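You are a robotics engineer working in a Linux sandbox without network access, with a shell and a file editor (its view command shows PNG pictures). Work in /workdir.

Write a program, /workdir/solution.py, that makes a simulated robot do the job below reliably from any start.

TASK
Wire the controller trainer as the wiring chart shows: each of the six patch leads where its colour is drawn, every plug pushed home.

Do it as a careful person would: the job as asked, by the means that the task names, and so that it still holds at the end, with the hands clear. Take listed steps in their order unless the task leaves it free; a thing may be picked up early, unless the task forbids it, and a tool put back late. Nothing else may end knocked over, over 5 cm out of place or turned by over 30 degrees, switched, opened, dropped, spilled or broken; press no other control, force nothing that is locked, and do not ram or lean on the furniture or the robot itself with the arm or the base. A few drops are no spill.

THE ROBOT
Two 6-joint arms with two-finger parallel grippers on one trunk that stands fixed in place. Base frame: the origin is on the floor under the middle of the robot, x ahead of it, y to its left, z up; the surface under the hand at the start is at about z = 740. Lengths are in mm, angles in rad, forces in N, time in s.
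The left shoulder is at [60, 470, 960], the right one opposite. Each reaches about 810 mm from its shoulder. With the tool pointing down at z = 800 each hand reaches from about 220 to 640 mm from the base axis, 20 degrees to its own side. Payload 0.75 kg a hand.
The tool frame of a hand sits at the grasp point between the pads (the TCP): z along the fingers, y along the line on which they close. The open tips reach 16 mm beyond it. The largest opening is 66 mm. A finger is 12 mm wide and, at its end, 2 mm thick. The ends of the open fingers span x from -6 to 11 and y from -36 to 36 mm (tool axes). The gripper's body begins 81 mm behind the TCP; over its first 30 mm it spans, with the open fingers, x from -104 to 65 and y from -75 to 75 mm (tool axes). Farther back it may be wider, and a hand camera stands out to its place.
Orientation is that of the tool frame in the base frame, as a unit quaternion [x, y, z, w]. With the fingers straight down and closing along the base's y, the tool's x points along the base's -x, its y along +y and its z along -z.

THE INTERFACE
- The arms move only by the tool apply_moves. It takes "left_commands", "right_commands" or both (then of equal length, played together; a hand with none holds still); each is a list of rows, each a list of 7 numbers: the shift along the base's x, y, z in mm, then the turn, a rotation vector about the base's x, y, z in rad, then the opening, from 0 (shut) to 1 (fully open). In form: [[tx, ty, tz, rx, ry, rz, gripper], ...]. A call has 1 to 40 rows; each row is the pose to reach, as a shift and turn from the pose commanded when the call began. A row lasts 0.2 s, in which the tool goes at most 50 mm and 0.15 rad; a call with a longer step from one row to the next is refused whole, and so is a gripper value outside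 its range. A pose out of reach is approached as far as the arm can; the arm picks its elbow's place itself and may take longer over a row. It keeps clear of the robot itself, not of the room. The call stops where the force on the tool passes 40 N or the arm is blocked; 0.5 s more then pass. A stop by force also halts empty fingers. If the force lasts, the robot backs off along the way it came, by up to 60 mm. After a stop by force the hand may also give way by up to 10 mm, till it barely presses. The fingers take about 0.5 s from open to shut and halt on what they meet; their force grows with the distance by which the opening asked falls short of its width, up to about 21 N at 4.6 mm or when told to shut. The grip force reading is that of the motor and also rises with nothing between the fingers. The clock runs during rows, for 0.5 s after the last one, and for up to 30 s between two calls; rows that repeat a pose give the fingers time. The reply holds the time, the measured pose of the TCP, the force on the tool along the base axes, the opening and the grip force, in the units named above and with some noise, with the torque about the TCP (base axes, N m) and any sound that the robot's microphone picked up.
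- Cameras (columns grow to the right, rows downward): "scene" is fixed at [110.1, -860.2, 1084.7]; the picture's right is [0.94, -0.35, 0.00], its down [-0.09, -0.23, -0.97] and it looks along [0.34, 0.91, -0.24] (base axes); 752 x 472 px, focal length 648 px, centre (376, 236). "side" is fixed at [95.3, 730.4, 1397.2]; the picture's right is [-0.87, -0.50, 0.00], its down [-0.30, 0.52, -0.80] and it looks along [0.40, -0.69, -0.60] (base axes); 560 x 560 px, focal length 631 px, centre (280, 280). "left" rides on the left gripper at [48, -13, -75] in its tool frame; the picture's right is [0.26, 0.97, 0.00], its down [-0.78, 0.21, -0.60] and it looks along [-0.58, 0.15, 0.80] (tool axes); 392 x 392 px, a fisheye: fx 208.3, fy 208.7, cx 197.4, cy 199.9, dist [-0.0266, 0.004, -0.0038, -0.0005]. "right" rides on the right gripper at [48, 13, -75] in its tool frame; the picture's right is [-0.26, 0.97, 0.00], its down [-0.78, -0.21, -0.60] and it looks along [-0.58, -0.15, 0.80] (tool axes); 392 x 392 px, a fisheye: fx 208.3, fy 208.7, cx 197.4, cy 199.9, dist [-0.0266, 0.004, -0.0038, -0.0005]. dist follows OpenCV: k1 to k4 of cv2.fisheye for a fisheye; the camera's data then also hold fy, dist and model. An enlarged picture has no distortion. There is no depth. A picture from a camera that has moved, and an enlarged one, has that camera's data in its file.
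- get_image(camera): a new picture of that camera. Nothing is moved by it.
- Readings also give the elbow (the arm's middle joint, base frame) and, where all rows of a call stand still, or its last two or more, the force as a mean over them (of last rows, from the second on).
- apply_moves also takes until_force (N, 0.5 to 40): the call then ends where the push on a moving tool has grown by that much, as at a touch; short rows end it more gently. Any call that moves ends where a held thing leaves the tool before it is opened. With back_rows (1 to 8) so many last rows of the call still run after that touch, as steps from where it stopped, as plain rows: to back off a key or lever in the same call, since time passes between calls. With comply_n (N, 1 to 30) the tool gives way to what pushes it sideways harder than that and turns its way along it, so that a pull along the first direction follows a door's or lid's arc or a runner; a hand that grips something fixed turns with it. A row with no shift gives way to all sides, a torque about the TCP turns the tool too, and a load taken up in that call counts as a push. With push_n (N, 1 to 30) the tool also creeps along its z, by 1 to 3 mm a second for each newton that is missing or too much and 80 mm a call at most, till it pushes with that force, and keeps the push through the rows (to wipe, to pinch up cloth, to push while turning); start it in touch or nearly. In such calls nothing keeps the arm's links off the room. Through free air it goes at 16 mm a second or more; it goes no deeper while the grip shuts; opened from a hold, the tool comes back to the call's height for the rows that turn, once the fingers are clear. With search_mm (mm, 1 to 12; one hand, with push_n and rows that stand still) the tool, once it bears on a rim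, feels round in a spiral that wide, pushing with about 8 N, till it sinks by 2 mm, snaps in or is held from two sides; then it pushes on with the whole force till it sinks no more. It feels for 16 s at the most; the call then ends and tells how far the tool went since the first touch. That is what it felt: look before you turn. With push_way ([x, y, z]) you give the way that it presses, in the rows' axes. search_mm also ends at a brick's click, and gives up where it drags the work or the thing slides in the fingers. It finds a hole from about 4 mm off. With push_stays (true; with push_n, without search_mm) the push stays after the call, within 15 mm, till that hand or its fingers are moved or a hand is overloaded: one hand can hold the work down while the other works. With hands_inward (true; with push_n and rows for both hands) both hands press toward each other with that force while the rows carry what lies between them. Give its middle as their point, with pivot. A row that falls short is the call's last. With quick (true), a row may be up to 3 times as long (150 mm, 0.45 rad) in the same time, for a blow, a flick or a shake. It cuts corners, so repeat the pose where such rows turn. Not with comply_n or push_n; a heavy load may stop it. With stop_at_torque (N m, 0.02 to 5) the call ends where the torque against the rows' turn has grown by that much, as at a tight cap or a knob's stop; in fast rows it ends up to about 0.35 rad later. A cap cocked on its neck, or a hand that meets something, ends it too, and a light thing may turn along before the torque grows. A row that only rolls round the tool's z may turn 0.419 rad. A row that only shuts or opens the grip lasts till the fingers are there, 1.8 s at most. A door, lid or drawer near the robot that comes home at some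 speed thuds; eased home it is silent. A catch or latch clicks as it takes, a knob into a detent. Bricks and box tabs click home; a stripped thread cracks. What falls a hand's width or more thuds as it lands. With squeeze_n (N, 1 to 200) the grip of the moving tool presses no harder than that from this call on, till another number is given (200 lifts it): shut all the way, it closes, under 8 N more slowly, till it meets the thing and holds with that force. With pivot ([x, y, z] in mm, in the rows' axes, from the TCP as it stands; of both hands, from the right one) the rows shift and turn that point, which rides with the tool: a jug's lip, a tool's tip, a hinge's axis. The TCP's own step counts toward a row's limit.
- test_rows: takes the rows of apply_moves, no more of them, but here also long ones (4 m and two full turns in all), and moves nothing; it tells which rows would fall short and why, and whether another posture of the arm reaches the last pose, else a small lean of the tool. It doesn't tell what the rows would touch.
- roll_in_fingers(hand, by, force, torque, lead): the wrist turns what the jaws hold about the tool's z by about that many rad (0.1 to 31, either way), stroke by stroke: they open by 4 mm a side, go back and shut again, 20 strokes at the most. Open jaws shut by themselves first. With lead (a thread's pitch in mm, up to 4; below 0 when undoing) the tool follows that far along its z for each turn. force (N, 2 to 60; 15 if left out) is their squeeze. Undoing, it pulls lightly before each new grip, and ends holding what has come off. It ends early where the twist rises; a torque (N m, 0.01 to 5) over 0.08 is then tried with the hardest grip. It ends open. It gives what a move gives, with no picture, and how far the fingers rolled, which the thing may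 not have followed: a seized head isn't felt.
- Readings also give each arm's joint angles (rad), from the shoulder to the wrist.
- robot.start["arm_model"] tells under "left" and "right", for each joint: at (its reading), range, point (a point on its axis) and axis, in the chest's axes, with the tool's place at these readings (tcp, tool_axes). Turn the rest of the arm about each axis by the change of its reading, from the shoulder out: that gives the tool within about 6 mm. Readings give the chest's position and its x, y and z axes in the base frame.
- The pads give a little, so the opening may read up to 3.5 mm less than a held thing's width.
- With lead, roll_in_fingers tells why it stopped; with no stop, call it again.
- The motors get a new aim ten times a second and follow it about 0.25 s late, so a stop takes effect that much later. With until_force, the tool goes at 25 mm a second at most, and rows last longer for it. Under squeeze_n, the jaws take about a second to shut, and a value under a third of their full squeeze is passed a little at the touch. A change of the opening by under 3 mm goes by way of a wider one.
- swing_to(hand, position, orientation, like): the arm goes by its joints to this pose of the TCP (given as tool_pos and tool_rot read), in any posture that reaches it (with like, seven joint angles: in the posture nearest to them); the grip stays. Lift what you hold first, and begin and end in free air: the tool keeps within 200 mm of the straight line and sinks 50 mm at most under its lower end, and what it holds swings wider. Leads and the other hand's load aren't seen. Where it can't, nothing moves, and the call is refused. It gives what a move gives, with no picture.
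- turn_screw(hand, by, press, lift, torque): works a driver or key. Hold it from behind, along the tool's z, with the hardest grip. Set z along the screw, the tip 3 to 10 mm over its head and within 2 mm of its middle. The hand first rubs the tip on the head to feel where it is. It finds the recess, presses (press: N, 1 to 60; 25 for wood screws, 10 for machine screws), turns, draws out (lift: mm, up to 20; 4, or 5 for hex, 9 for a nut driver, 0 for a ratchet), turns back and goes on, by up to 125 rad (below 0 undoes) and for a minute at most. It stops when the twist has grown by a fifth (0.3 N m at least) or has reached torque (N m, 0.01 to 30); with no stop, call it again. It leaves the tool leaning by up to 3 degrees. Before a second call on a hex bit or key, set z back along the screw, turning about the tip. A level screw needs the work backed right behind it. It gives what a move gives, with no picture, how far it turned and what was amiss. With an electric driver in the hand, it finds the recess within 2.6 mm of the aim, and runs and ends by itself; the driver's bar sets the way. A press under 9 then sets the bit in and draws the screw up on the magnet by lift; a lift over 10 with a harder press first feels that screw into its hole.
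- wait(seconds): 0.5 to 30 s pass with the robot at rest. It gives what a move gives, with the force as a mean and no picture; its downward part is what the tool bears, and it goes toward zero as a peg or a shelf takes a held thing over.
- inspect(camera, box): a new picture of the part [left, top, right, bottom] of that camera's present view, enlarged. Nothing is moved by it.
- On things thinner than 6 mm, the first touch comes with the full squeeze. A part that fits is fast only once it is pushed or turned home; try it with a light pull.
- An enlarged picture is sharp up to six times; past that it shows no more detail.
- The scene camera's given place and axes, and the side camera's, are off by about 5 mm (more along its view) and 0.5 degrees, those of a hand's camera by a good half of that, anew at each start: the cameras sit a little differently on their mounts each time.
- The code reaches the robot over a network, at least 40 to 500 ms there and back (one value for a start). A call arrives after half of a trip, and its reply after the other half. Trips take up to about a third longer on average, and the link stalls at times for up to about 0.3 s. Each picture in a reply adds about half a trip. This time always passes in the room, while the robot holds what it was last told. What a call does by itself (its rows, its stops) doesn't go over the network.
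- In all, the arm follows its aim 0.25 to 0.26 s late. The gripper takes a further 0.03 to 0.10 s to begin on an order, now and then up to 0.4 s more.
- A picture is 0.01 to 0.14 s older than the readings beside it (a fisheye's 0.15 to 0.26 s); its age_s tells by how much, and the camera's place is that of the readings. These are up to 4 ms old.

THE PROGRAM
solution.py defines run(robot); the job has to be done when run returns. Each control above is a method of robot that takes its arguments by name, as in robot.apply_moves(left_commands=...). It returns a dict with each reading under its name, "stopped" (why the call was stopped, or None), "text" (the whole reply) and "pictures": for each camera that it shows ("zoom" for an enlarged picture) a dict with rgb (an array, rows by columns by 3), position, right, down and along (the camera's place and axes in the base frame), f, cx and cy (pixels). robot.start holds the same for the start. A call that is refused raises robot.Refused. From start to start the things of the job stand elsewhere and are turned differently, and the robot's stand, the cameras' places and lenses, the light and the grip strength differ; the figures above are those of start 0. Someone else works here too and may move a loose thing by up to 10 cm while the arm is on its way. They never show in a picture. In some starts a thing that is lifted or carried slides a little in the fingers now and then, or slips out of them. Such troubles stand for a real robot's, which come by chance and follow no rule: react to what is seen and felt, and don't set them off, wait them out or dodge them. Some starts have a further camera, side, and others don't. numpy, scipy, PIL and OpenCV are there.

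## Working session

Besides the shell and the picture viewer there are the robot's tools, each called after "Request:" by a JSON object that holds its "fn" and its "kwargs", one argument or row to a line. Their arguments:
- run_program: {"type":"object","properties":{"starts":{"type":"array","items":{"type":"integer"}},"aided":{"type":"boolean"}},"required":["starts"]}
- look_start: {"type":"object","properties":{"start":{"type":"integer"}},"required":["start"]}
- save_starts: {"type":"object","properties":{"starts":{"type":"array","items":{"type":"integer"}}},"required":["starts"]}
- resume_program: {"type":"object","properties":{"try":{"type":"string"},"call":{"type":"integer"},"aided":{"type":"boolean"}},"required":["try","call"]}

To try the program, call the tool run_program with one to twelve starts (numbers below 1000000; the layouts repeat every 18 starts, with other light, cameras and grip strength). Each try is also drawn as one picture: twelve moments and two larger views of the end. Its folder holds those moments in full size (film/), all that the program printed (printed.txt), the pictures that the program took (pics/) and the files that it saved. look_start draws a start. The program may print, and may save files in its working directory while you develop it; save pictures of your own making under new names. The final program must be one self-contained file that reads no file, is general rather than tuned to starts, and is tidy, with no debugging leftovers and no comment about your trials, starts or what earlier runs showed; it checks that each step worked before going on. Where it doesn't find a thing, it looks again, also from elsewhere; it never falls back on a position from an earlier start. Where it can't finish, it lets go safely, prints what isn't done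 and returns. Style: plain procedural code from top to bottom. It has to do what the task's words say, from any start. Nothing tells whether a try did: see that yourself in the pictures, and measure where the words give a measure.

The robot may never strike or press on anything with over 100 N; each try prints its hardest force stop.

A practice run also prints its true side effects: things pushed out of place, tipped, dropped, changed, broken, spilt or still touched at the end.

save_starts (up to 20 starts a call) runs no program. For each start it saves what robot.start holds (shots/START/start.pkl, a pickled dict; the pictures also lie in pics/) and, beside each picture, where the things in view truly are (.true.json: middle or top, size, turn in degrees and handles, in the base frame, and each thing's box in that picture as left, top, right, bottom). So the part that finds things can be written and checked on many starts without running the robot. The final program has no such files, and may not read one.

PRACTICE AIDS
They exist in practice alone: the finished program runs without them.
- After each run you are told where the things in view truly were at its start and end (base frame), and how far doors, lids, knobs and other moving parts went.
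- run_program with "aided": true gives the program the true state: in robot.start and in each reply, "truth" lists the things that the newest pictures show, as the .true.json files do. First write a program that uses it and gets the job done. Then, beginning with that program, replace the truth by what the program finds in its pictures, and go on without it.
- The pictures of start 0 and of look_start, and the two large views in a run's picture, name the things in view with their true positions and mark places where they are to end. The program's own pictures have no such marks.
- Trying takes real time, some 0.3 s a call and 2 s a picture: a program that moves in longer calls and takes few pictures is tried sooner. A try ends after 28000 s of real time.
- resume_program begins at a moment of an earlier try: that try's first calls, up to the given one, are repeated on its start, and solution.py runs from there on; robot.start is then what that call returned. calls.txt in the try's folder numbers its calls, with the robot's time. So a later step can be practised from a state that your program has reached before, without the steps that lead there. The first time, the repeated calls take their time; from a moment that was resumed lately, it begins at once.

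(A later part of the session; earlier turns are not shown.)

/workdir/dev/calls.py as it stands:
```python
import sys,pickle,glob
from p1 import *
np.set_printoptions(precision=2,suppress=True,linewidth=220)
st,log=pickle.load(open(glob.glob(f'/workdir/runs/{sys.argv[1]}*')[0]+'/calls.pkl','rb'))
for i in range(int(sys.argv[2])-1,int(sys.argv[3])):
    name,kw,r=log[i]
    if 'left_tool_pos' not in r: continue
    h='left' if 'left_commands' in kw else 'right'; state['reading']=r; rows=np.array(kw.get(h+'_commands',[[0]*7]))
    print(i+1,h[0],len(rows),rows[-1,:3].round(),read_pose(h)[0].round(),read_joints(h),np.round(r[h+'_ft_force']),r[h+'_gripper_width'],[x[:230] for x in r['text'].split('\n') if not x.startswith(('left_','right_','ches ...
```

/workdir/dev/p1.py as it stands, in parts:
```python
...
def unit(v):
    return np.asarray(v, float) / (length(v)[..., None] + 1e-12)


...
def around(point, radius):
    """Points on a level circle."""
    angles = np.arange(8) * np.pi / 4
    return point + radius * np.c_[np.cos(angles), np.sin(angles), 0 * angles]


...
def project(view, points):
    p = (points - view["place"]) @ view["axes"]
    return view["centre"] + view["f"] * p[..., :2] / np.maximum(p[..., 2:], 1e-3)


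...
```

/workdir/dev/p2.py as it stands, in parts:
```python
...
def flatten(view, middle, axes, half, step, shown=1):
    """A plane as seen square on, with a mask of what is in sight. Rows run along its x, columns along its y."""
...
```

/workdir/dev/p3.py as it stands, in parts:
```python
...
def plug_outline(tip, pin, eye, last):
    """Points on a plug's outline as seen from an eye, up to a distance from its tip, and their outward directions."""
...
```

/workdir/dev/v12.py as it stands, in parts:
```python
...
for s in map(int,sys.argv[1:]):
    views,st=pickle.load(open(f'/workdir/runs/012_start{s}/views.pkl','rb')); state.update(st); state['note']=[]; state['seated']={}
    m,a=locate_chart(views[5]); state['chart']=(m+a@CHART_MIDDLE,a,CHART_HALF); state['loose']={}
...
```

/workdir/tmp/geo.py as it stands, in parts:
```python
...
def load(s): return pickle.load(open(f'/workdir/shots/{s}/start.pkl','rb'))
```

View /workdir/tmp/a.png

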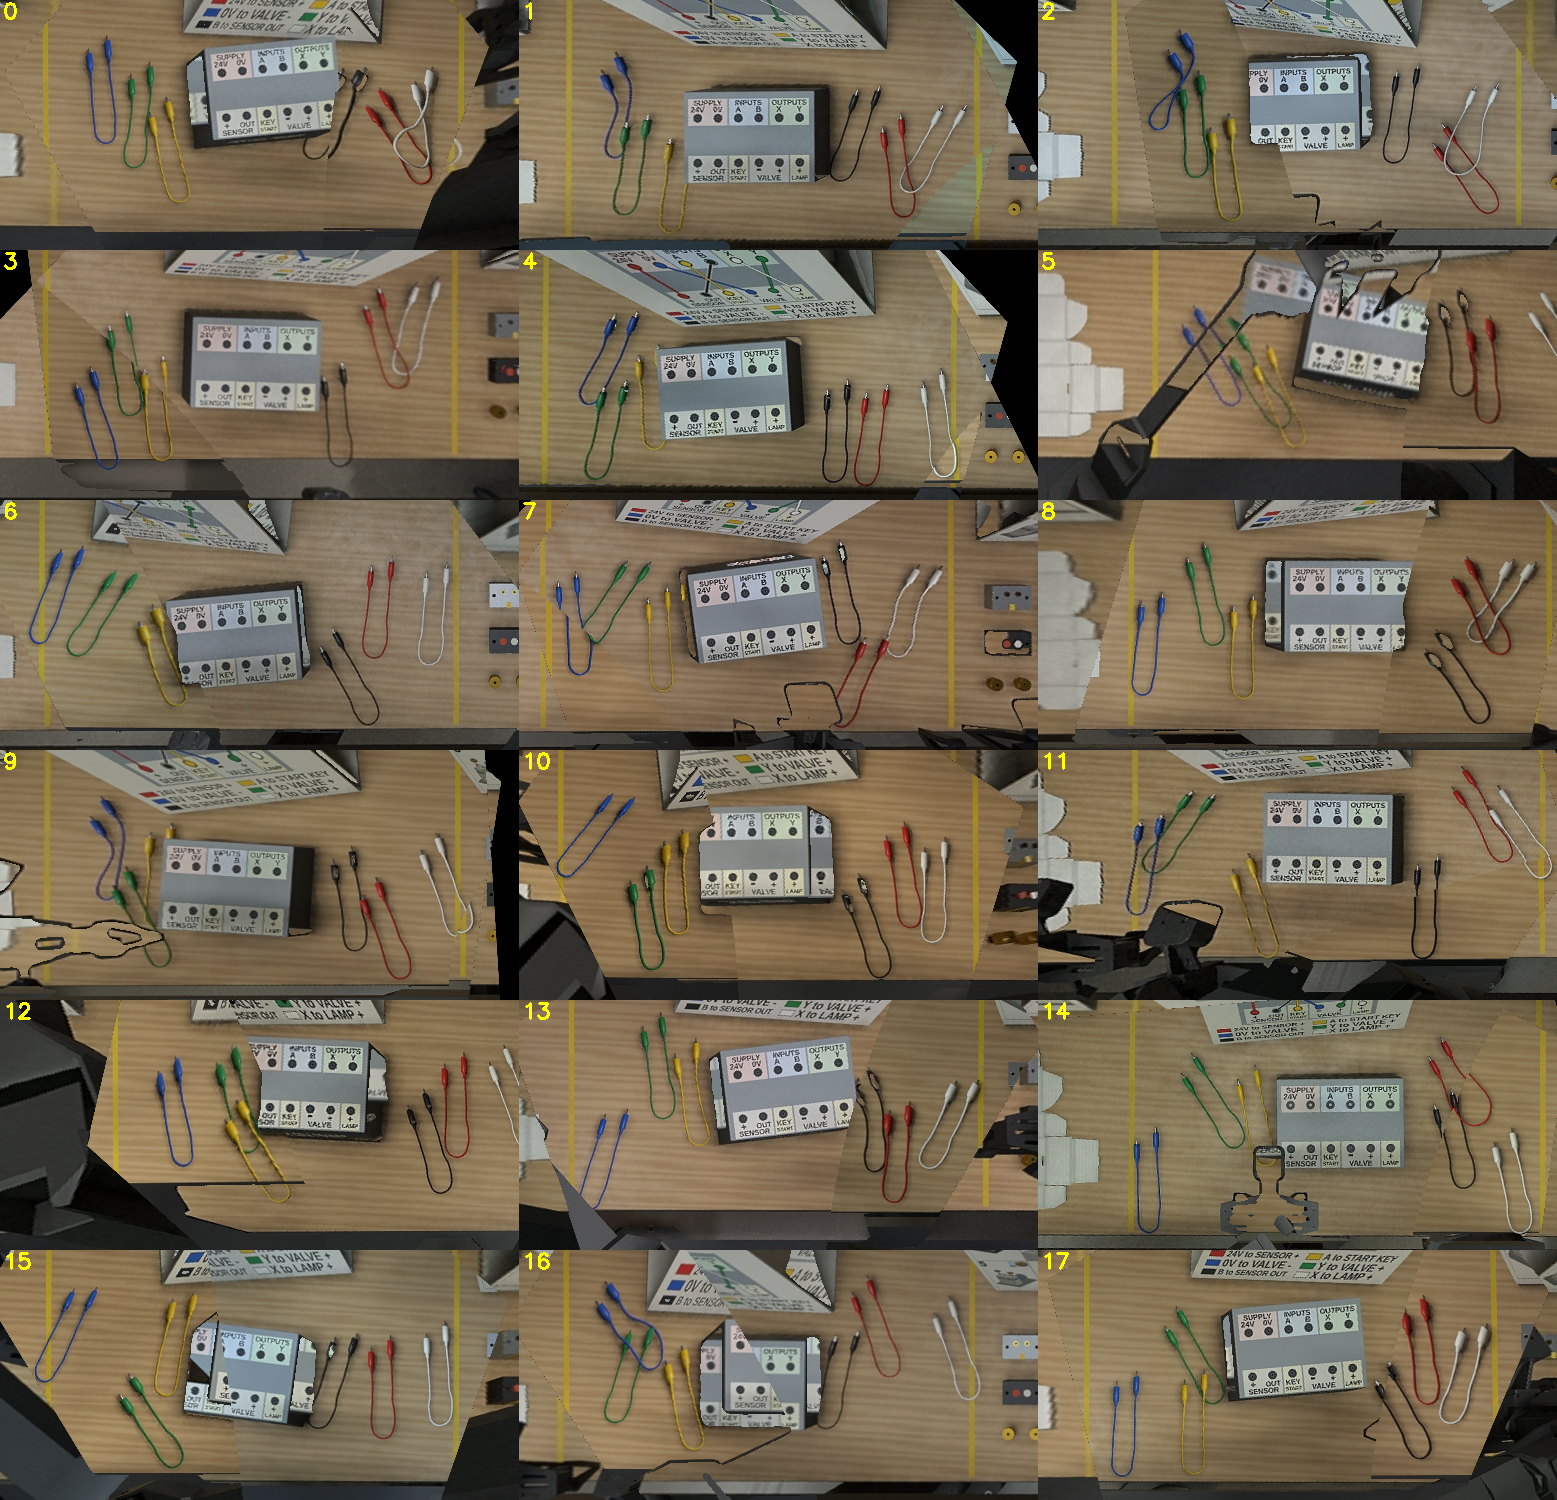

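```bash
cd /workdir/dev; for s in 0 2 4 7; do python brief.py 015_start$s | grep -vE "c[0-9]* c[0-9]* G1[01]\.[0-9]( JP)?( miss-?[0-9.]+| SNAP)*( M[lr][0-9>,@-]+)?( JP)?$" | cut -c1-170; done
```

```text
== 015_start0
 62 +196s surveyed: 
 121 +106s yellow 0 0: c c P2(c0.8 s-63 l) c c G11.0 miss-11.2 miss-15. !113the_arm_was_blocked;_t Ml51>411,194@0 !114the_held_thing_left_th LAID-EMPTY
 291 +90s yellow 3 0: c26 c10 x48..x53 P2(c0.7 s0 l) c19 c19 !284the_force_on_the_tool_ !286the_force_on_the_tool_ DOWN[0.3,-10.6,35.6]
 343 +96s yellow 4 0: c24 c21 x58..x64 P2(c0.8 s0 l) c20 c19 !336the_force_on_the_tool_ !338the_force_on_the_tool_ DOWN[-1.5,-13.1,38.5]
 394 +93s yellow 5 0: c20 x68..x74 P2(c0.8 s0 l) c21 c19 !387the_force_on_the_tool_ DOWN[1.0,-15.0,32.2]
 489 +190s yellow 6 0: c18 x78..x84 P2(c0.5 s0 l) c16 c21 DOWN[3.3,2.1,3.9] G11.7 miss19.4 miss19. Ml53>321,80@-80
 534 +81s black 0 0: c c P3(c1.5 s-74 r) c c G11.0 miss-13. !524the_arm_was_blocked;_t !525the_arm_was_blocked;_t !526the_arm_was_blocked;_t Mr49>406,-178@-20 !527the_hel
 598 +87s black 1 0: c21 x117..x134 P3(c2.8 s0 r) c22 c20 DOWN[6.2,0.1,10.8]
 658 +100s black 2 0: x137 c20 x139..x152 P3(c2.7 s0 r) c22 c20 !653the_force_on_the_tool_ DOWN[7.5,-0.7,11.3]
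 718 +101s black 3 0: x155 c21 x157..x169 P3(c2.7 s0 r) c22 c20 DOWN[6.6,0.3,11.3]
 779 +98s black 4 0: x172 c22 x174..x188 P3(c2.6 s0 r) c20 c21 DOWN[5.2,0.1,9.1]
 838 +99s black 5 0: x191 c20 x193..x205 P3(c2.7 s0 r) c20 c22 DOWN[5.0,-0.1,9.0]
 897 +99s black 6 0: x208 c20 x210..x222 P3(c2.7 s0 r) c22 c21 DOWN[5.3,-0.4,9.2]
 1369 +12s white 2 0: c29 c12 P4(c0.3 s-88 r) x379
 1577 +25s white 6 0: c c P4(c0.3 s-50 r) c c G2.4 lost2.4
 1797 +35s red 4 0: c c P0(c1.5 s-76 l) c c G22.9 lost22.9
 1973 +42s green 0 0: c c P5(c2.0 s89 l) Ml90>328,1@80 c c DOWN[0.3,-4.1,2.2] G11.0
== 015_start2
 61 +208s surveyed: 
 123 +113s yellow 0 0: c c P2(c0.4 s-32 l) c c G11.2 miss-11.2 !99the_arm_was_blocked;_t !100the_arm_was_blocked;_t miss-14.2 Ml51>324,55@-80
 330 +116s black 0 2: c x68 x69 c P3(c0.3 s-64 r) c c G10.9 miss-12.9 !306the_arm_was_blocked;_t !307the_arm_was_blocked;_t miss-5.3 Mr51>432,-232@0
 504 +120s black 3 2: c c P3(c1.0 s-56 r) c JP c G11.7 miss-9.2 miss-23.3 Mr50>328,-105@80
 1139 +18s white 0 2: c c P4(c0.4 s58 r) Mr50>473,-281@-20 x373
 1150 +21s white 1 2: c c P4(c0.3 s58 r) Mr50>473,-281@-20 x376
 1161 +21s white 2 2: c c P4(c0.4 s57 r) Mr50>473,-281@-20 x379
 1172 +20s white 3 2: c c P4(c0.4 s57 r) Mr50>473,-281@-20 x382
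 1183 +21s white 4 2: c c P4(c0.4 s57 r) Mr50>473,-281@-20 x385
 1194 +20s white 5 2: c c P4(c0.3 s57 r) Mr50>473,-281@-20 x388
 1205 +21s white 6 2: c c P4(c0.3 s57 r) Mr50>473,-281@-20 x391
 1411 +119s red 3 2: c c c c25 P0(c0.2 s-40 l) c25 c26 DOWN[-1.6,-3.3,5.0] G11.2 miss-2.9 miss-2.3 Ml49>380,236@60
 1685 +14s green 2 2: c24 c14 P5(c0.7 s-63 r) x545
 1753 +15s green 4 2: c c20 P5(c0.8 s-62 r) c-9 regraspNone
 1767 +18s green 5 2: c25 x570 c P5(c0.8 s-63 r) c regraspNone
 1783 +20s green 6 2: c25 x574 c P5(c0.8 s-64 r) c c regraspNone
== 015_start4
 58 +189s surveyed: 
 130 +35s yellow 1 1: c20 P8(c3.6 s0 l) Ml90>408,288@-20 c17 c19 G9.0 lost9.0
 243 +120s black 0 2: c JP c P3(c0.4 s-36 r) c c G10.8 miss-12.5 !219the_arm_was_blocked;_t !220the_arm_was_blocked;_t miss-5.6 Mr48>438,-156@0
 568 +35s black 6 2: c x171 c12 P3(c2.2 s-85 r) c regrasp[51. 180. 0. -19.] x174 DOWN[0.4,-2.1,5.7] G0.0 lost0.0
 752 +145s blue 2 2: x215 JP c c12 P1(c1.3 s-101 l) c12 JP c13 G10.8 JP miss-6.7 miss-6.4 Ml51>408,288@-60
 784 +54s blue 3 2: c c P1(c0.2 s-113 l) c c DOWN[2.1,2.4,2.9] G10.8 !779the_force_on_the_tool_
 949 +175s blue 5 2: c x266 P1(c0.8 s0 l) c JP c DOWN[0.2,-1.1,6.7] G10.8 miss-11.1 miss-6.4 Ml57>252,228@-100
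 1053 +35s white 0 2: c c P4(c0.6 s121 r) Mr90>439,-181@0 c x311 G10.8
 1232 +132s white 3 2: c c9 P4(c2.2 s-92 r) c20 JP c regrasp[51. 180. 0. -10.] G11.2 miss-4.4 miss-14.3 Mr50>436,-131@80
 1262 +39s white 4 2: c x377..x383 c19 P4(c0.9 s-82 r) c x386 G1.2 lost1.2
 1379 +80s white 6 2: x410..x424 c c c21 P4(c1.8 s-170 r) c21 JP c21 DOWN[-3.5,-0.5,14.7]
 1421 +44s red 1 2: c x435 x436 c P0(cinf s-40 N) M-
 1433 +22s red 2 2: c x439 c P0(cinf s-39 N) M-
 1445 +23s red 3 2: c x442 c P0(cinf s-40 N) M-
 1457 +23s red 4 2: c x445 c P0(cinf s-40 N) M-
 1469 +23s red 5 2: c x448 c P0(cinf s-39 N) M-
 1481 +22s red 6 2: c x451 c P0(cinf s-40 N) M-
 1522 +34s green 1 2: c c P5(c1.3 s-21 l) c c !1517the_force_on_the_tool_ DOWN[1.2,-0.2,18.3]
 1544 +34s green 2 2: c x462 c P5(c1.3 s-21 l) c c !1538the_force_on_the_tool_ !1539the_force_on_the_tool_ DOWN[2.6,0.6,10.8]
 1564 +30s green 3 2: c x467 c P5(c1.2 s-21 l) c c !1559the_force_on_the_tool_ DOWN[1.8,-1.3,12.0]
 1584 +30s green 4 2: c x472 c P5(c1.2 s-21 l) c c !1579the_force_on_the_tool_ DOWN[1.8,0.6,12.0]
 1606 +35s green 5 2: c x477 c P5(c1.3 s-20 l) c c !1598the_force_on_the_tool_ !1600the_force_on_the_tool_ !1601the_force_on_the_tool_ DOWN[1.2,-2.8,18.3]
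 1626 +30s green 6 2: c x482 c P5(c1.3 s-21 l) c c !1621the_force_on_the_tool_ DOWN[1.7,-1.2,12.4]
   JP
== 015_start7
 62 +224s surveyed: JP
 225 +12s yellow 3 1: c25 P8(cinf s0 N) M-
 231 +6s yellow 4 1: c19 P8(cinf s0 N) M-
 237 +7s yellow 5 1: c19 P8(cinf s0 N) M-
 243 +7s yellow 6 1: c19 P8(cinf s0 N) M-
 304 +126s black 0 1: c c P3(c1.1 s-66 r) c c G10.8 miss-11.3 !280the_arm_was_blocked;_t miss-10.6 Mr51>444,-121@20
 366 +110s black 1 1: c x79 x80 c P3(c1.1 s-64 r) c c G10.8 miss-9.8 miss-10.1 Mr52>530,-161@0 !359the_arm_was_blocked;_t !361the_held_thing_left_th LAID-EMPTY
 564 +30s black 5 1: c c26 P3(c3.3 s96 r) c c DOWN[1.3,-2.7,8.2]
 601 +78s black 6 1: c x169..x172 c P3(c3.4 s-82 r) c c DOWN[0.5,-4.4,12.6]
 780 +116s blue 3 2: c21 P9(c1.0 s0 l) c19 c20 DOWN[0.1,2.4,-3.6] G11.2 miss-6.1 miss-22.7 Ml52>312,129@60
 914 +37s blue 6 2: x270 c P9(c1.3 s0 l) c c G1.6 lost1.6
 925 +20s white 0 2: c c P4(c0.6 s60 r) Mr50>493,-191@-20 x276
 947 +48s white 1 2: c c P4(c0.6 s60 r) Mr50>493,-191@-20 c x280 G10.8
 1128 +112s white 4 2: c c18 P4(c0.5 s-54 r) c21 x325 G10.8 miss-7.4 miss-7.3 Mr51>337,-69@100
 1249 +124s white 6 2: c c P4(c1.6 s-13 r) c regrasp[56. 180. -9. 0.] c-9 G10.8 miss-5.8 miss-8.9 Mr55>450,-171@0
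 1262 +23s red 0 2: c c P0(cinf s146 N) Mr65>337,92@60 x387
 1273 +19s red 1 2: c c P0(cinf s146 N) Mr65>337,92@60 x390
 1295 +45s red 2 2: c c P0(cinf s146 N) Mr65>337,92@60 c x394 G10.8
 1679 +129s green 5 4: c c P5(c0.7 s-112 r) c-9 c-9 G10.8 miss-2.4 miss-15.5 Mr57>493,-191@100
```

```bash
cd /workdir/dev; cat > mont.py <<'E'
import cv2,glob,numpy as np,pickle,sys
from p3 import *
ims=[]
for a in sys.argv[2:]:
    s,k=a.split(':'); run=f'/workdir/runs/{sys.argv[1]}_start{s}'
    if k.isdigit():
        view,plug,panel=pickle.load(open(f'{run}/dbg/{int(k):03d}.pkl','rb')); im=view['rgb'][...,::-1].copy(); P=[]
        if plug is not None: P=plug_outline(*plug,view['place'],57)[0][::2]
        if panel is not None: P=np.vstack([panel[0]+around(q,9)@panel[1].T for q in SOCKETS])
        for p in (project(view,P) if len(P) else []): cv2.circle(im,tuple(np.clip(p,-999,999).astype(int)),1,(255,0,255),-1)
    else:
        im=cv2.imread(sorted(glob.glob(f'{run}/dbg/shot*{k}*'))[-1]); h,w=im.shape[:2]; im=cv2.resize(im,(392,int(392*h/w)),interpolation=cv2.INTER_AREA)[:392]; im=np.vstack([im,np.zeros((392-len(im),392,3),np.uint8)])
    cv2.putText(im,a,(3,14),0,.5,(0,255,255),1); ims.append(im)
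while len(ims)%4 and len(ims)>4: ims.append(ims[0]*0)
cv2.imwrite('/workdir/tmp/a.png',np.vstack([np.hstack(ims[i:i+4]) for i in range(0,len(ims),4)]))
E
grep -E "#(55|136|373|276|387|436|434|458|459|311)\]" ../runs/015_start{0,2,4,7}/log.txt | grep confirm | cut -c12-150; python mont.py 015 0:55 0:scene_yellow3 0:136 0:scene_black1 2:373 7:276 7:387 4:311 4:scene_red2 4:side_green2 7:scene_yellow4 7:side_yellow4
```

```text
_start0/log.txt:[282 580s #55] confirm yellow 0.85 [525.9  57.1 800.8] -2.0 pitch 19.0 slid 2.3
_start0/log.txt:[589 1127s #136] confirm black 0.89 [ 522.8 -158.3  751.2] -20.0 pitch 20.0 slid 1.3
_start0/log.txt:[1167 2152s #311] confirm blue 0.98 [322.1 166.9 746.5] -88.0 pitch 2.0 slid -0.1
_start0/log.txt:[1502 2724s #434] confirm white 0 [ 363.4 -111.3  746.1] 30.0 pitch -0.0 slid 0.0
_start0/log.txt:[1509 2736s #436] confirm white 0.89 [ 340.6 -129.8  747.2] 52.0 pitch 4.0 slid -1.4
_start0/log.txt:[1580 2856s #458] confirm red 0.94 [ 448.4 -252.2  746.5] 32.0 pitch 1.0 slid 0.3
_start0/log.txt:[1581 2856s #459] confirm red 0.69 [ 479.6 -280.6  755.5] 31.0 pitch -29.0 slid 11.8
_start2/log.txt:[222 515s #55] confirm yellow 0.86 [393.1 152.6 747.8] 70.0 pitch 2.0 slid -0.1
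_start2/log.txt:[958 1979s #311] confirm blue 0.91 [463.2 185.4 749.1] -172.0 pitch 8.0 slid -0.6
_start2/log.txt:[1136 2350s #373] confirm white 0.36 [ 487.4 -380.3  749. ] -23.0 pitch -8.0 slid 4.3
_start2/log.txt:[1187 2441s #387] confirm white 0.7 [ 492.9 -429.4  747.2] -25.0 pitch -0.0 slid -0.3
_start2/log.txt:[1353 2804s #436] confirm red 0.86 [367.1 166.2 747.4] 9.0 pitch -1.0 slid 0.5
_start2/log.txt:[1414 2924s #458] confirm red 0.98 [378.7 235.8 749. ] 79.0 pitch 7.0 slid 1.2
_start2/log.txt:[1415 2924s #459] confirm red 0.94 [368.9 174.9 747.6] 7.0 pitch 2.0 slid 0.4
_start4/log.txt:[1042 2166s #311] confirm white 0 [ 379.3 -324.5  745.7] 7.0 pitch 1.0 slid 0.0
_start4/log.txt:[1265 2604s #387] confirm white 0.86 [ 238.1 -129.4  745.9] -176.0 pitch 2.0 slid 0.5
_start4/log.txt:[1406 2875s #434] confirm red 0.58 [260.9 143.5 746.3] -31.0 pitch -3.0 slid 1.0
_start4/log.txt:[1411 2884s #436] confirm red 0 [301.9 -55.1 745.5] -80.0 pitch -0.0 slid 0.0
_start4/log.txt:[1509 3072s #458] confirm green 0.92 [325.6 294.1 745.9] 48.0 pitch 2.0 slid 0.5
_start4/log.txt:[1513 3084s #459] confirm green 1.0 [325.7 295.9 745.8] 48.0 pitch 1.0 slid -0.6
_start7/log.txt:[228 548s #55] confirm yellow 0.85 [520.7 221.7 753.8] 4.0 pitch 19.0 slid 0.7
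_start7/log.txt:[922 1953s #276] confirm white 0.53 [ 538.6 -295.3  750.3] -32.0 pitch -6.0 slid 2.8
_start7/log.txt:[1259 2641s #387] confirm red 0.42 [ 377.5 -181.3  751.8] -22.0 pitch -12.0 slid 4.5
_start7/log.txt:[1453 3038s #434] confirm green 0.89 [319.7  86.7 749. ] 60.0 pitch -0.0 slid 1.1
```

View /workdir/tmp/a.png

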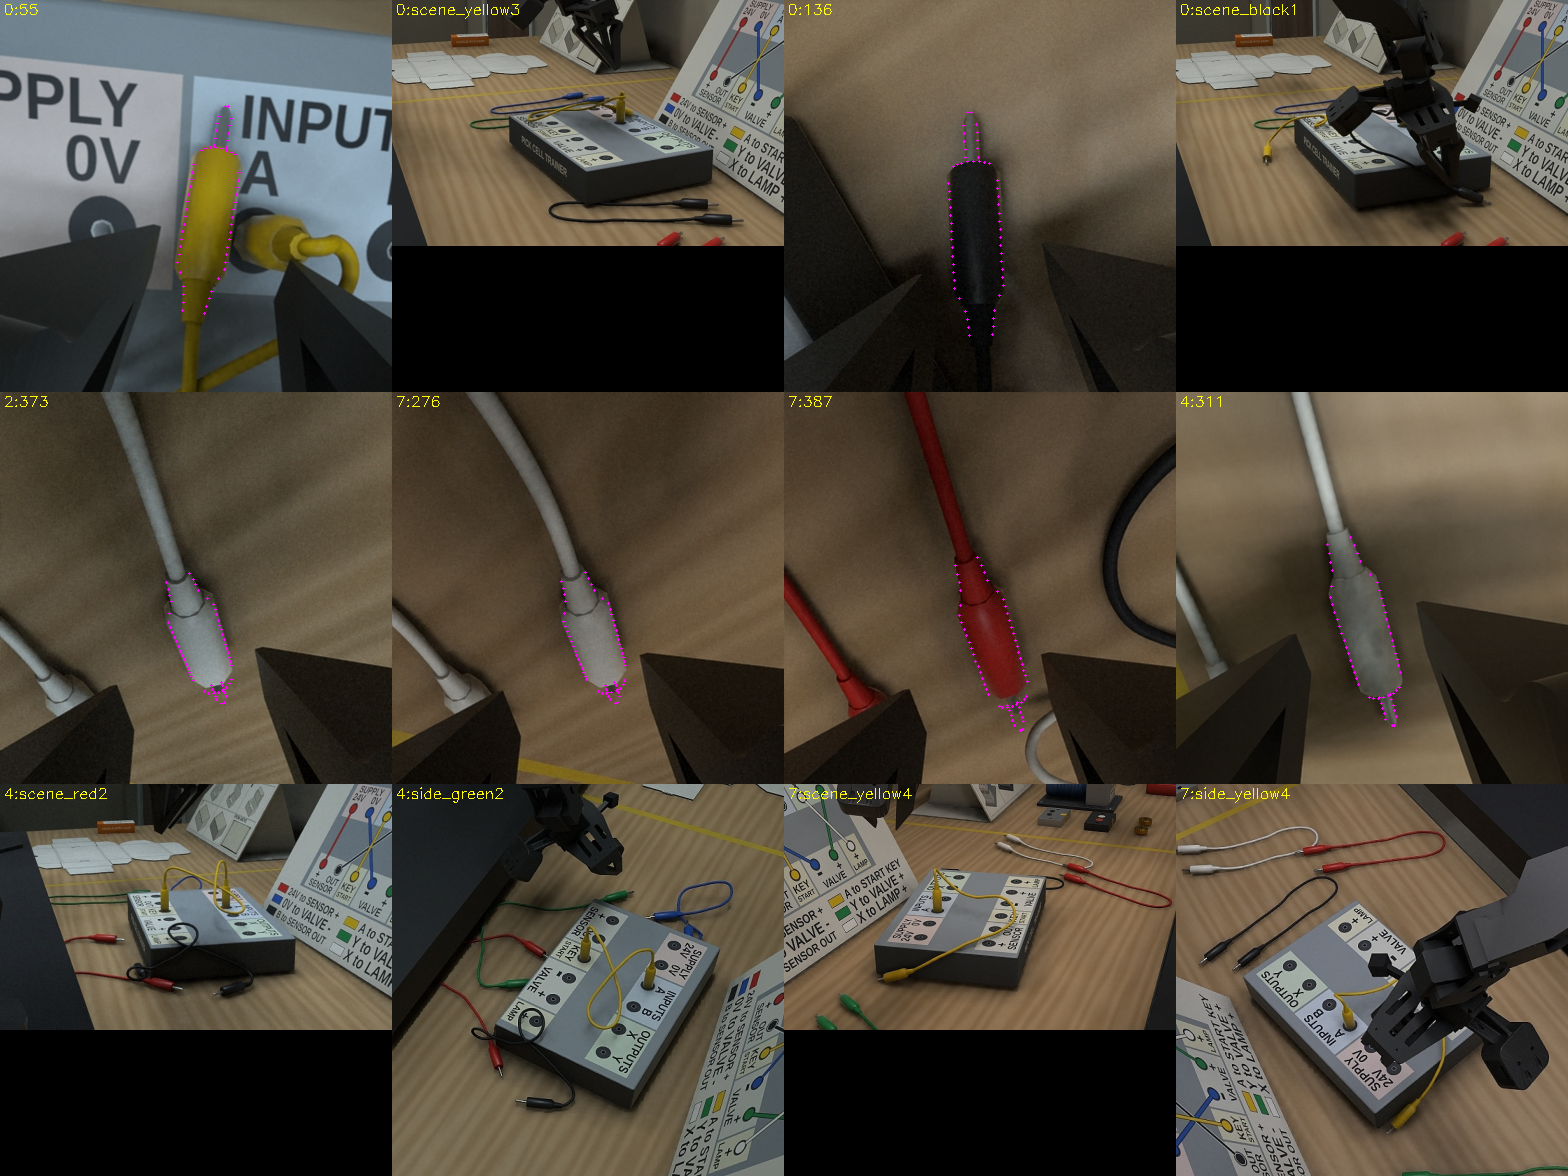

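```bash
cd /workdir/dev; python - <<'E'
import pickle,numpy as np,cv2
from p3 import *
out=[]
for s,c in ((5,(420,120)),(12,(400,110)),(9,(400,260)),(2,(430,220)),(5,(470,-370)),(14,(470,-340)),(9,(380,-240)),(11,(500,290)),(7,(440,400)),(0,(440,-320)),(8,(470,-380)),(12,(460,-400))):
    views,st=pickle.load(open(f'/workdir/runs/012_start{s}/views.pkl','rb')); state.update(st); m=np.array([*c,743.]); best=None
    for v in views:
        if 'rgb' not in v: continue
        im,mask=flatten(v,m,np.eye(3),(140,140),0.72); q=mask.mean()*(-(unit(m-v['place']))[2])**2
        if best is None or q>best[0]: best=q,im
    im=np.ascontiguousarray(best[1][::-1,::-1,::-1]).astype(np.uint8); cv2.putText(im,str(s),(3,18),0,.7,(0,255,255),2); out.append(im)
cv2.imwrite('/workdir/tmp/a.png',np.vstack([np.hstack(out[i:i+4]) for i in range(0,12,4)]))
E
```

```text
(no output)
```

View /workdir/tmp/a.png

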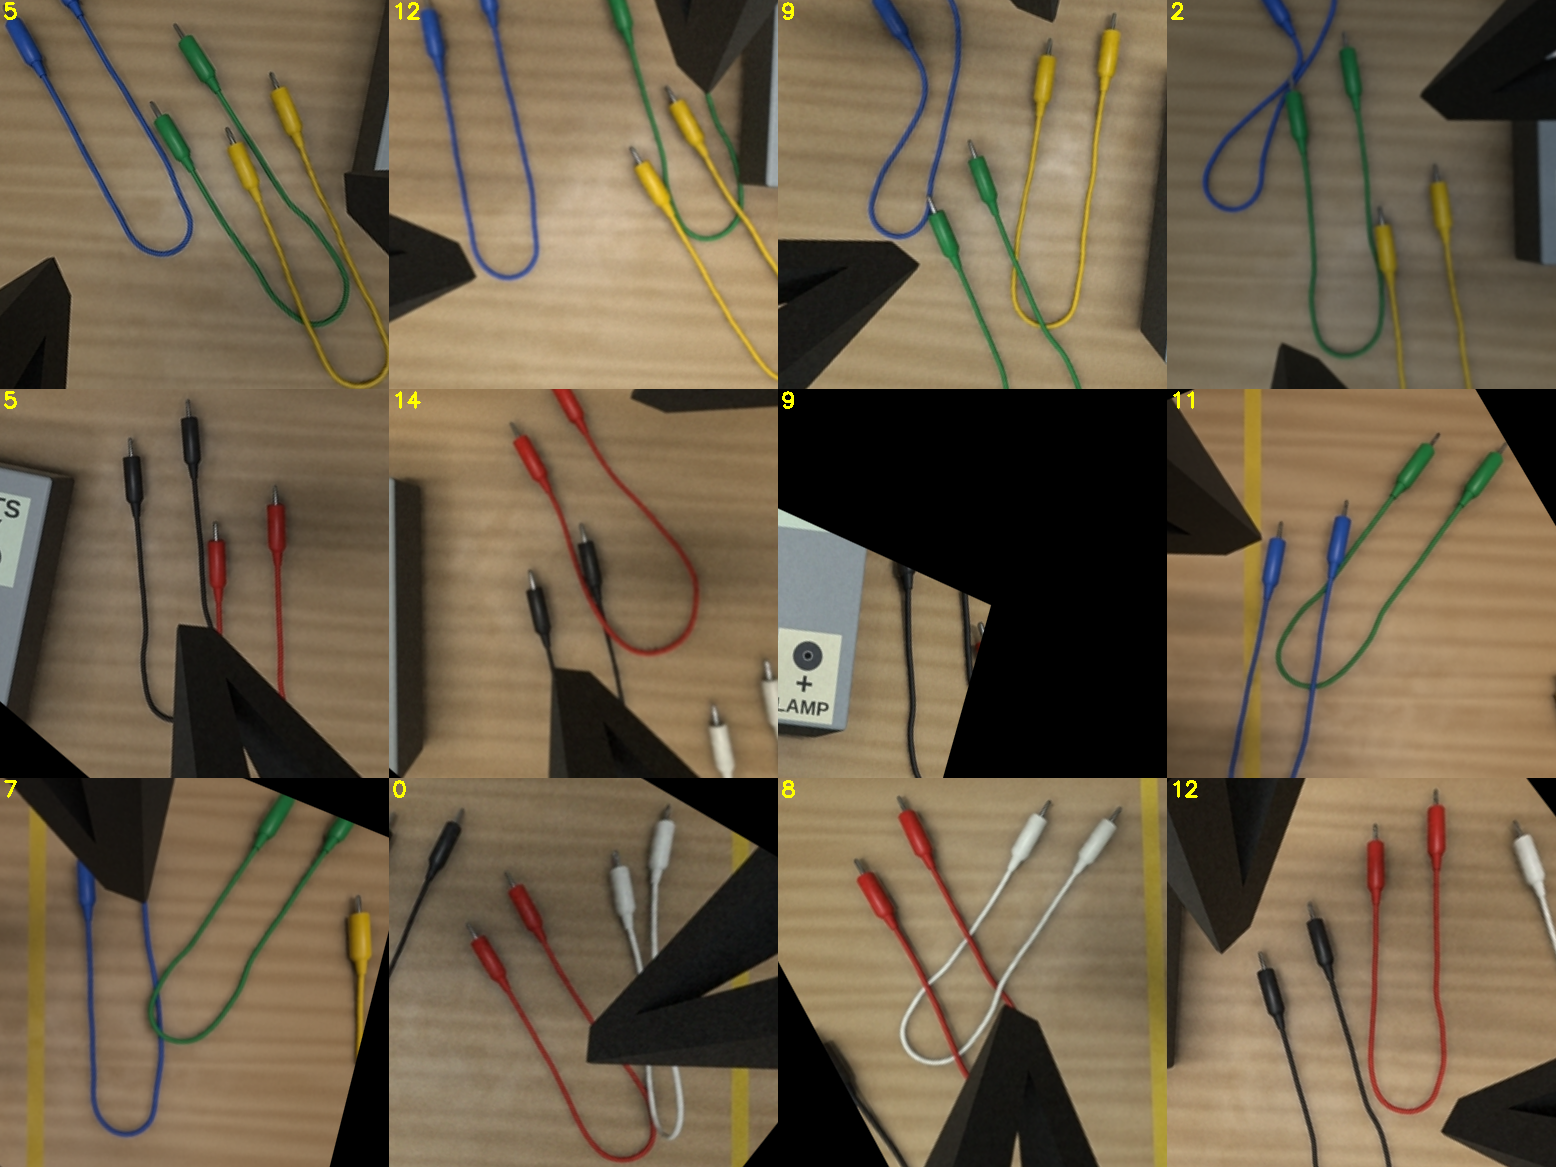

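```bash
cd /workdir/dev; awk '/blue 1 5/,/blue 2 5/' ../runs/015_start14/log.txt | cut -c1-150 | sed -n 3,24p; python calls.py 015_start14 278 284 | cut -c1-200;  python calls.py 015_start4 1515 1518 | cut -c1-200; python calls.py 015_start14 546 548 | cut -c1-200; grep -E "^\[(1513|1515|544|546) " ../runs/015_start{4,14}/log.txt | cut -c1-170
```

```text
[268 548s] plan blue 9 {'left': 2.7, 'right': 0.2} 3.2 0 right [ 62. 180.  -9.   0.]
[273 564s #66] confirm blue 0.92 [372.5 116.2 746.8] 79.0 pitch 1.0 slid -0.1
[275 566s #67] confirm blue 0.93 [371.7 116.2 746.8] 79.0 pitch 1.0 slid -0.2
[277 571s] down [ 1.2 -0.1  0.4] [-0.2  0.5 -0.1] [-0.3, -0.2, 0.2]
[278 572s] grip 11.0 [29.1 -0.  28.8] 61.0
[280 574s #68] held 0.66 0.79 [30.5 -0.2 28.2] 63.7 0.1
[280 574s] bearing right 9 0.6 5.0
[281 577s] STOPPED stopped in row 9 (right hand): the arm was blocked; the commanded pose is now the measured one
[284 586s #69] socket 1.0 5.7 [ 3.3 -5.5 -1.1] [ 0.3 -0.1 -0.4]
[285 586s #70] held 0.59 0.53 [30.5 -0.2 28.2] 63.7 0.1
[285 586s] aim 45 [-2.4  5.1 50.4] [0.3 0.4]
[287 589s #71] socket 1.0 5.0 [ 3.1 -5.7 -1.3] [ 0.2  0.  -0.3]
[288 589s #72] held 0.55 0.59 [30.5 -0.2 28.2] 63.7 0.1
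[288 589s] aim 22 [-0.7 -1.2 22.2] [-0.2 -0.1]
[290 591s #73] socket 1.0 4.4 [ 3.1 -5.6 -1. ] [ 0.2 -0.1 -0.4]
[290 591s] aim 8 [0.5 0.6 8. ] [ 0.3 -0.2]
[291 591s #74] held 0.41 0.53 [30.5 -0.2 28.2] 63.7 0.1
[292 595s] STOPPED stopped in row 3 (right hand): it sank and bears again, or is held from two sides; the commanded pose is now the measured one
[292 595s] push [  8.3  -3.4 -17.5] 10.8 [-2.2, -0.9, 3.6] ['the right tool went since the first touch: [3.4, 1.1, -6.5]']
[293 595s #75] held 0.41 0.58 [30.5 -0.2 28.2] 63.7 0.1
[297 598s #76] held 0.55 0.57 [34.6 -1.7 29.7] 64.6 -3.2
[297 598s] bearing right 9 1.0 -9.0
278 r 2 [0. 0. 0.] [372. 111. 762.] [1.07 1.03 0.99 0.05 0.59 2.78] [-1. -1.  1.] 11.0 []
279 r 8 [-0.  0. 55.] [371. 108. 802.] [1.07 0.96 0.99 0.04 0.69 2.78] [-0. -1. -2.] 11.0 []
281 r 40 [   8. -223.   94.] [370.  91. 841.] [ 1.07  0.88  0.96 -0.02  0.87  2.68] [-3. -5.  0.] 11.0 ['stops so far: 1', 'stopped in row 9 (right hand): the arm was blocked; the commanded pose is no
282 r 35 [   8. -206.   54.] [ 381. -111.  901.] [ 1.16  0.37  2.   -1.49  0.85  2.2 ] [1. 3. 0.] 10.8 ['heard: pop', 'stops so far: 1']
283 r 8 [ -2.  -4. -31.] [ 379. -116.  874.] [ 1.17  0.45  2.03 -1.62  0.9   2.4 ] [ 1.  1. -0.] 10.8 ['stops so far: 1']
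1516 l 8 [  2.  -2. -18.] [319. 289. 773.] [ 1.    0.48  2.21 -0.9   0.88 -0.54] [-13.  11.  23.] 23.2 ['stops so far: 3, the hardest at 40 N']
1517 l 10 [ -1.  -0. -20.] [320. 289. 773.] [ 1.    0.48  2.21 -0.9   0.88 -0.53] [-5.  4.  9.] 24.8 ['stops so far: 4, the hardest at 46 N', 'stopped in row 3 (left hand): the force on the tool passe
1518 l 2 [0. 0. 0.] [320. 290. 773.] [ 1.    0.48  2.21 -0.9   0.89 -0.54] [-0.  1.  1.] 22.3 ['stops so far: 4, the hardest at 46 N']
546 r 8 [ 13.  -0. -16.] [ 397. -271.  765.] [ 0.68  0.43  2.2  -1.03  0.34 -1.01] [ 0.  1. -0.] 26.0 ['stops so far: 1']
547 r 7 [-0. -0. -9.] [ 401. -272.  763.] [ 0.68  0.44  2.2  -1.11  0.34 -0.92] [-2. -5.  5.] 25.2 ['stops so far: 1']
548 r 2 [0. 0. 0.] [ 400. -271.  763.] [ 0.68  0.44  2.2  -1.11  0.34 -0.92] [-1. -4.  5.] 22.5 ['stops so far: 1']
../runs/015_start4/log.txt:[546 1134s] ===== black 5 2
../runs/015_start4/log.txt:[1513 3084s #459] confirm green 1.0 [325.7 295.9 745.8] 48.0 pitch 1.0 slid -0.6
../runs/015_start4/log.txt:[1515 3087s #460] confirm green 1.0 [325.8 295.8 745.7] 48.0 pitch 1.0 slid -1.0
```

```bash
cd /workdir/dev; python - <<'E'
import pickle,numpy as np,glob,re
for f in sorted(glob.glob('/workdir/runs/015*/calls.pkl')):
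    st,log=pickle.load(open(f,'rb')); out=[]
    for i,(name,kw,r) in enumerate(log):
        m=re.search(r'heard: (.*)',r['text'])
        if m and not ('push_n' in kw and m.group(1)=='snap'): out.append(f'{i+1}:{m.group(1)}')
    print(f.split('/')[-2],out)
st,log=pickle.load(open('/workdir/runs/015_start14/calls.pkl','rb'))
for i in (263,272,279,283,293,317,378):
    print(i+1,[(x['name'][:3],np.round(x['centre']).astype(int).tolist()) for x in log[i][2].get('truth',[]) if 'plug' in x['name'] and x['centre'][2]>790 and x['name'][:3]!='red'])
print({k:v for k,v in log[281][2].items() if k not in('truth','text')}.keys())
print(log[281][2]['text'])
E
ls ../runs/015_start14/film; sed -n 279,283p ../runs/015_start14/calls.txt; python mont.py 015 14:scene_blue1 14:68 14:69 14:scene_blue2
```

```text
015_start0 ['233:snap', '1830:thud, thud']
015_start1 []
015_start11 []
015_start14 ['282:pop', '959:thud']
015_start15 ['830:thud']
015_start2 []
015_start4 ['1354:thud, thud']
015_start7 []
264 [('blu', [487, -27, 805]), ('bla', [395, -28, 805]), ('bla', [488, -111, 805]), ('yel', [488, -69, 805]), ('yel', [396, -70, 805])]
273 [('blu', [487, -27, 805]), ('bla', [395, -28, 805]), ('bla', [488, -111, 805]), ('yel', [488, -69, 805]), ('yel', [396, -70, 805])]
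280 [('blu', [487, -27, 805]), ('bla', [395, -28, 805]), ('bla', [488, -111, 805]), ('yel', [488, -69, 805]), ('yel', [396, -70, 805])]
284 [('blu', [491, -33, 805]), ('blu', [399, -112, 868]), ('bla', [399, -33, 805]), ('bla', [492, -116, 805]), ('yel', [491, -75, 805]), ('yel', [398, -78, 805])]
294 [('blu', [491, -33, 805]), ('blu', [407, -114, 800]), ('bla', [399, -33, 805]), ('bla', [492, -116, 805]), ('yel', [491, -75, 805]), ('yel', [398, -78, 805])]
318 [('blu', [490, -32, 805]), ('bla', [399, -33, 805]), ('bla', [491, -117, 805]), ('yel', [491, -74, 805]), ('yel', [398, -78, 805])]
379 [('blu', [491, -32, 805]), ('bla', [399, -33, 805]), ('bla', [491, -117, 805]), ('yel', [491, -74, 805]), ('yel', [398, -78, 805])]
dict_keys(['stopped', 'time_s', 'left_tool_pos', 'left_tool_rot', 'left_ft_force', 'left_wrist_torque', 'left_gripper_width', 'left_finger_force', 'left_joint angles', 'left_elbow', 'right_tool_pos', 'right_tool_rot', 'right_ft_force', 'right_wrist_torque', 'right_gripper_width', 'right_finger_force', 'right_joint angles', 'right_elbow', "right joints allow a turn about the tool's z of", 'chest position', 'chest axes', 'heard', 'stops so far'])
time_s: 584.1
left_tool_pos: [333.1, 454.7, 1029.7]
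left_tool_rot: [0.005, 1.0, 0.024, -0.003]
left_ft_force: [0.4, 0.2, 0.0]
left_wrist_torque: [0.01, 0.0, 0.0]
left_gripper_width: 23.0
left_finger_force: 0.1
left_joint angles: [0.091, -0.269, 0.0, 1.96, -0.047, 1.461, 0.084]
left_elbow: [38.0, 472.0, 1265.0]
right_tool_pos: [380.6, -111.4, 901.0]
right_tool_rot: [-0.037, 0.87, 0.026, 0.492]
right_ft_force: [0.9, 2.8, 0.1]
right_wrist_torque: [0.0, 0.07, 0.07]
right_gripper_width: 10.8
right_finger_force: 28.4
right_joint angles: [1.157, 0.37, 0.0, 1.997, -1.487, 0.848, 2.201]
right_elbow: [126.0, -319.9, 1218.0]
right joints allow a turn about the tool's z of: [0.873, -5.236]
chest position: [0.0, -0.1, 960.0]
chest axes: [[1.0, 0.0, 0.0], [0.0, 1.0, 0.0], [0.0, 0.0, 1.0]]
heard: pop
stops so far: 1
00_0s.png
01_72s.png
02_125s.png
03_213s.png
04_342s.png
05_475s.png
06_734s.png
07_960s.png
08_1183s.png
09_1460s.png
10_1708s.png
11_2030s.png
279 574.1 s apply_moves
280 574.1 s inspect
281 576.6 s apply_moves
282 584.1 s apply_moves
283 586.3 s apply_moves
```

View /workdir/tmp/a.png

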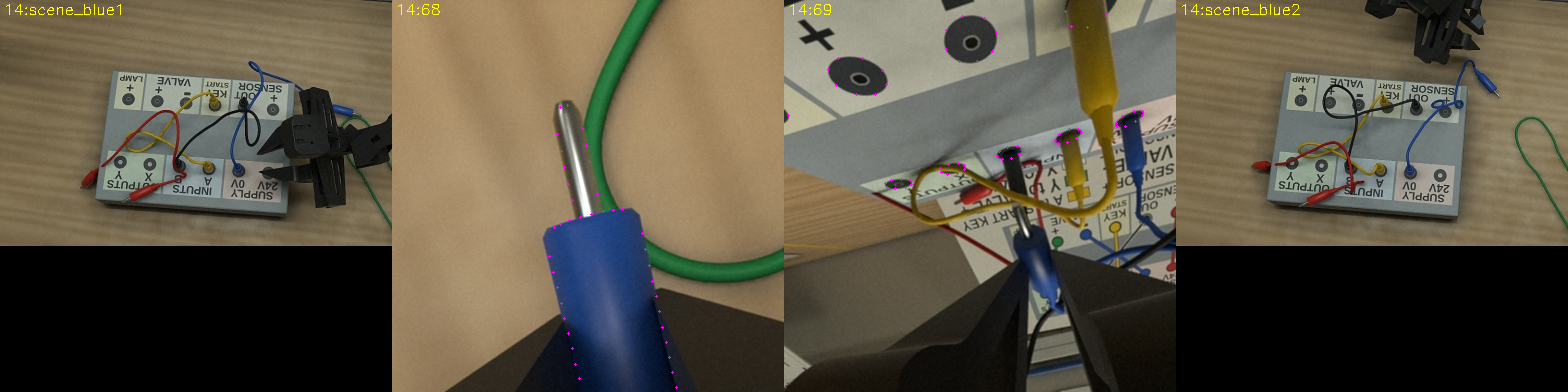

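```bash
cd /workdir/dev; awk '/green 1 10/,/green 4 11/' ../runs/015_start15/log.txt | grep -vE "aim|socket" | cut -c1-170 | head -24
```

```text
[736 1478s] ===== green 1 10
[739 1484s #209] confirm green 0.84 [257.7 -62.6 743.9] 156.0 pitch 1.0 slid 0.3
[740 1484s #210] confirm green 0.83 [257.7 -62.4 744.2] 156.0 pitch 2.0 slid 0.5
[744 1499s #211] confirm green 0.87 [257.  -63.5 744.2] 156.0 pitch 2.0 slid 0.4 NOTE joint path
[748 1510s #212] confirm green 0.83 [267.8 -79.6 744.7] 78.0 pitch -4.0 slid 0.9
[748 1510s] plan green 5 {'left': 5.6, 'right': 0.2} 1.7 -75 right [ 51. 180.   0.  10.]
[753 1527s #213] confirm green 0.74 [267.5 -66.5 747.1] 77.0 pitch -14.0 slid 4.7 NOTE joint path
[753 1527s] regrasp None
[756 1530s] ===== green 2 10
[759 1534s #214] confirm green 0.87 [256.8 -63.3 744. ] 156.0 pitch 1.0 slid 0.2
[760 1534s #215] confirm green 0.82 [266.9 -75.7 744.7] 78.0 pitch 3.0 slid -1.8
[760 1534s] plan green 5 {'left': 5.6, 'right': 0.2} 1.8 -74 right [ 46. 180.   0.  10.]
[764 1544s #216] confirm green 0.73 [256.9 -61.7 746.1] 152.0 pitch 9.0 slid 2.2
[764 1544s] regrasp None
[767 1547s] ===== green 3 10
[770 1551s #217] confirm green 0.83 [257.3 -63.8 745.5] 155.0 pitch 7.0 slid -1.1
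[771 1551s #218] confirm green 0.86 [256.8 -63.8 744. ] 156.0 pitch 1.0 slid 0.2
[774 1555s #219] confirm green 0.86 [257.7 -63.2 745.6] 155.0 pitch 7.0 slid -1.0
[799 1614s] plan green 5 {'left': 5.6, 'right': 0.2} 2.7 0 right [ 62. 180.  -9.   0.]
[803 1624s #220] confirm green 0.87 [256.  -62.8 743.9] 156.0 pitch -0.0 slid -0.3
[805 1626s #221] confirm green 0.86 [255.7 -63.3 743.8] 156.0 pitch -0.0 slid -0.8
[808 1633s] down [ 2.3 -1.4  2.9] [-0.2  0.3 -0.9] [-4.5, -2.8, 8.0]
[809 1634s] grip 11.3 [27.8 -0.  30.3] 62.0
[811 1637s #222] held 0.42 0.96 [26.5 -1.4 28.1] 63.8 -1.7
```

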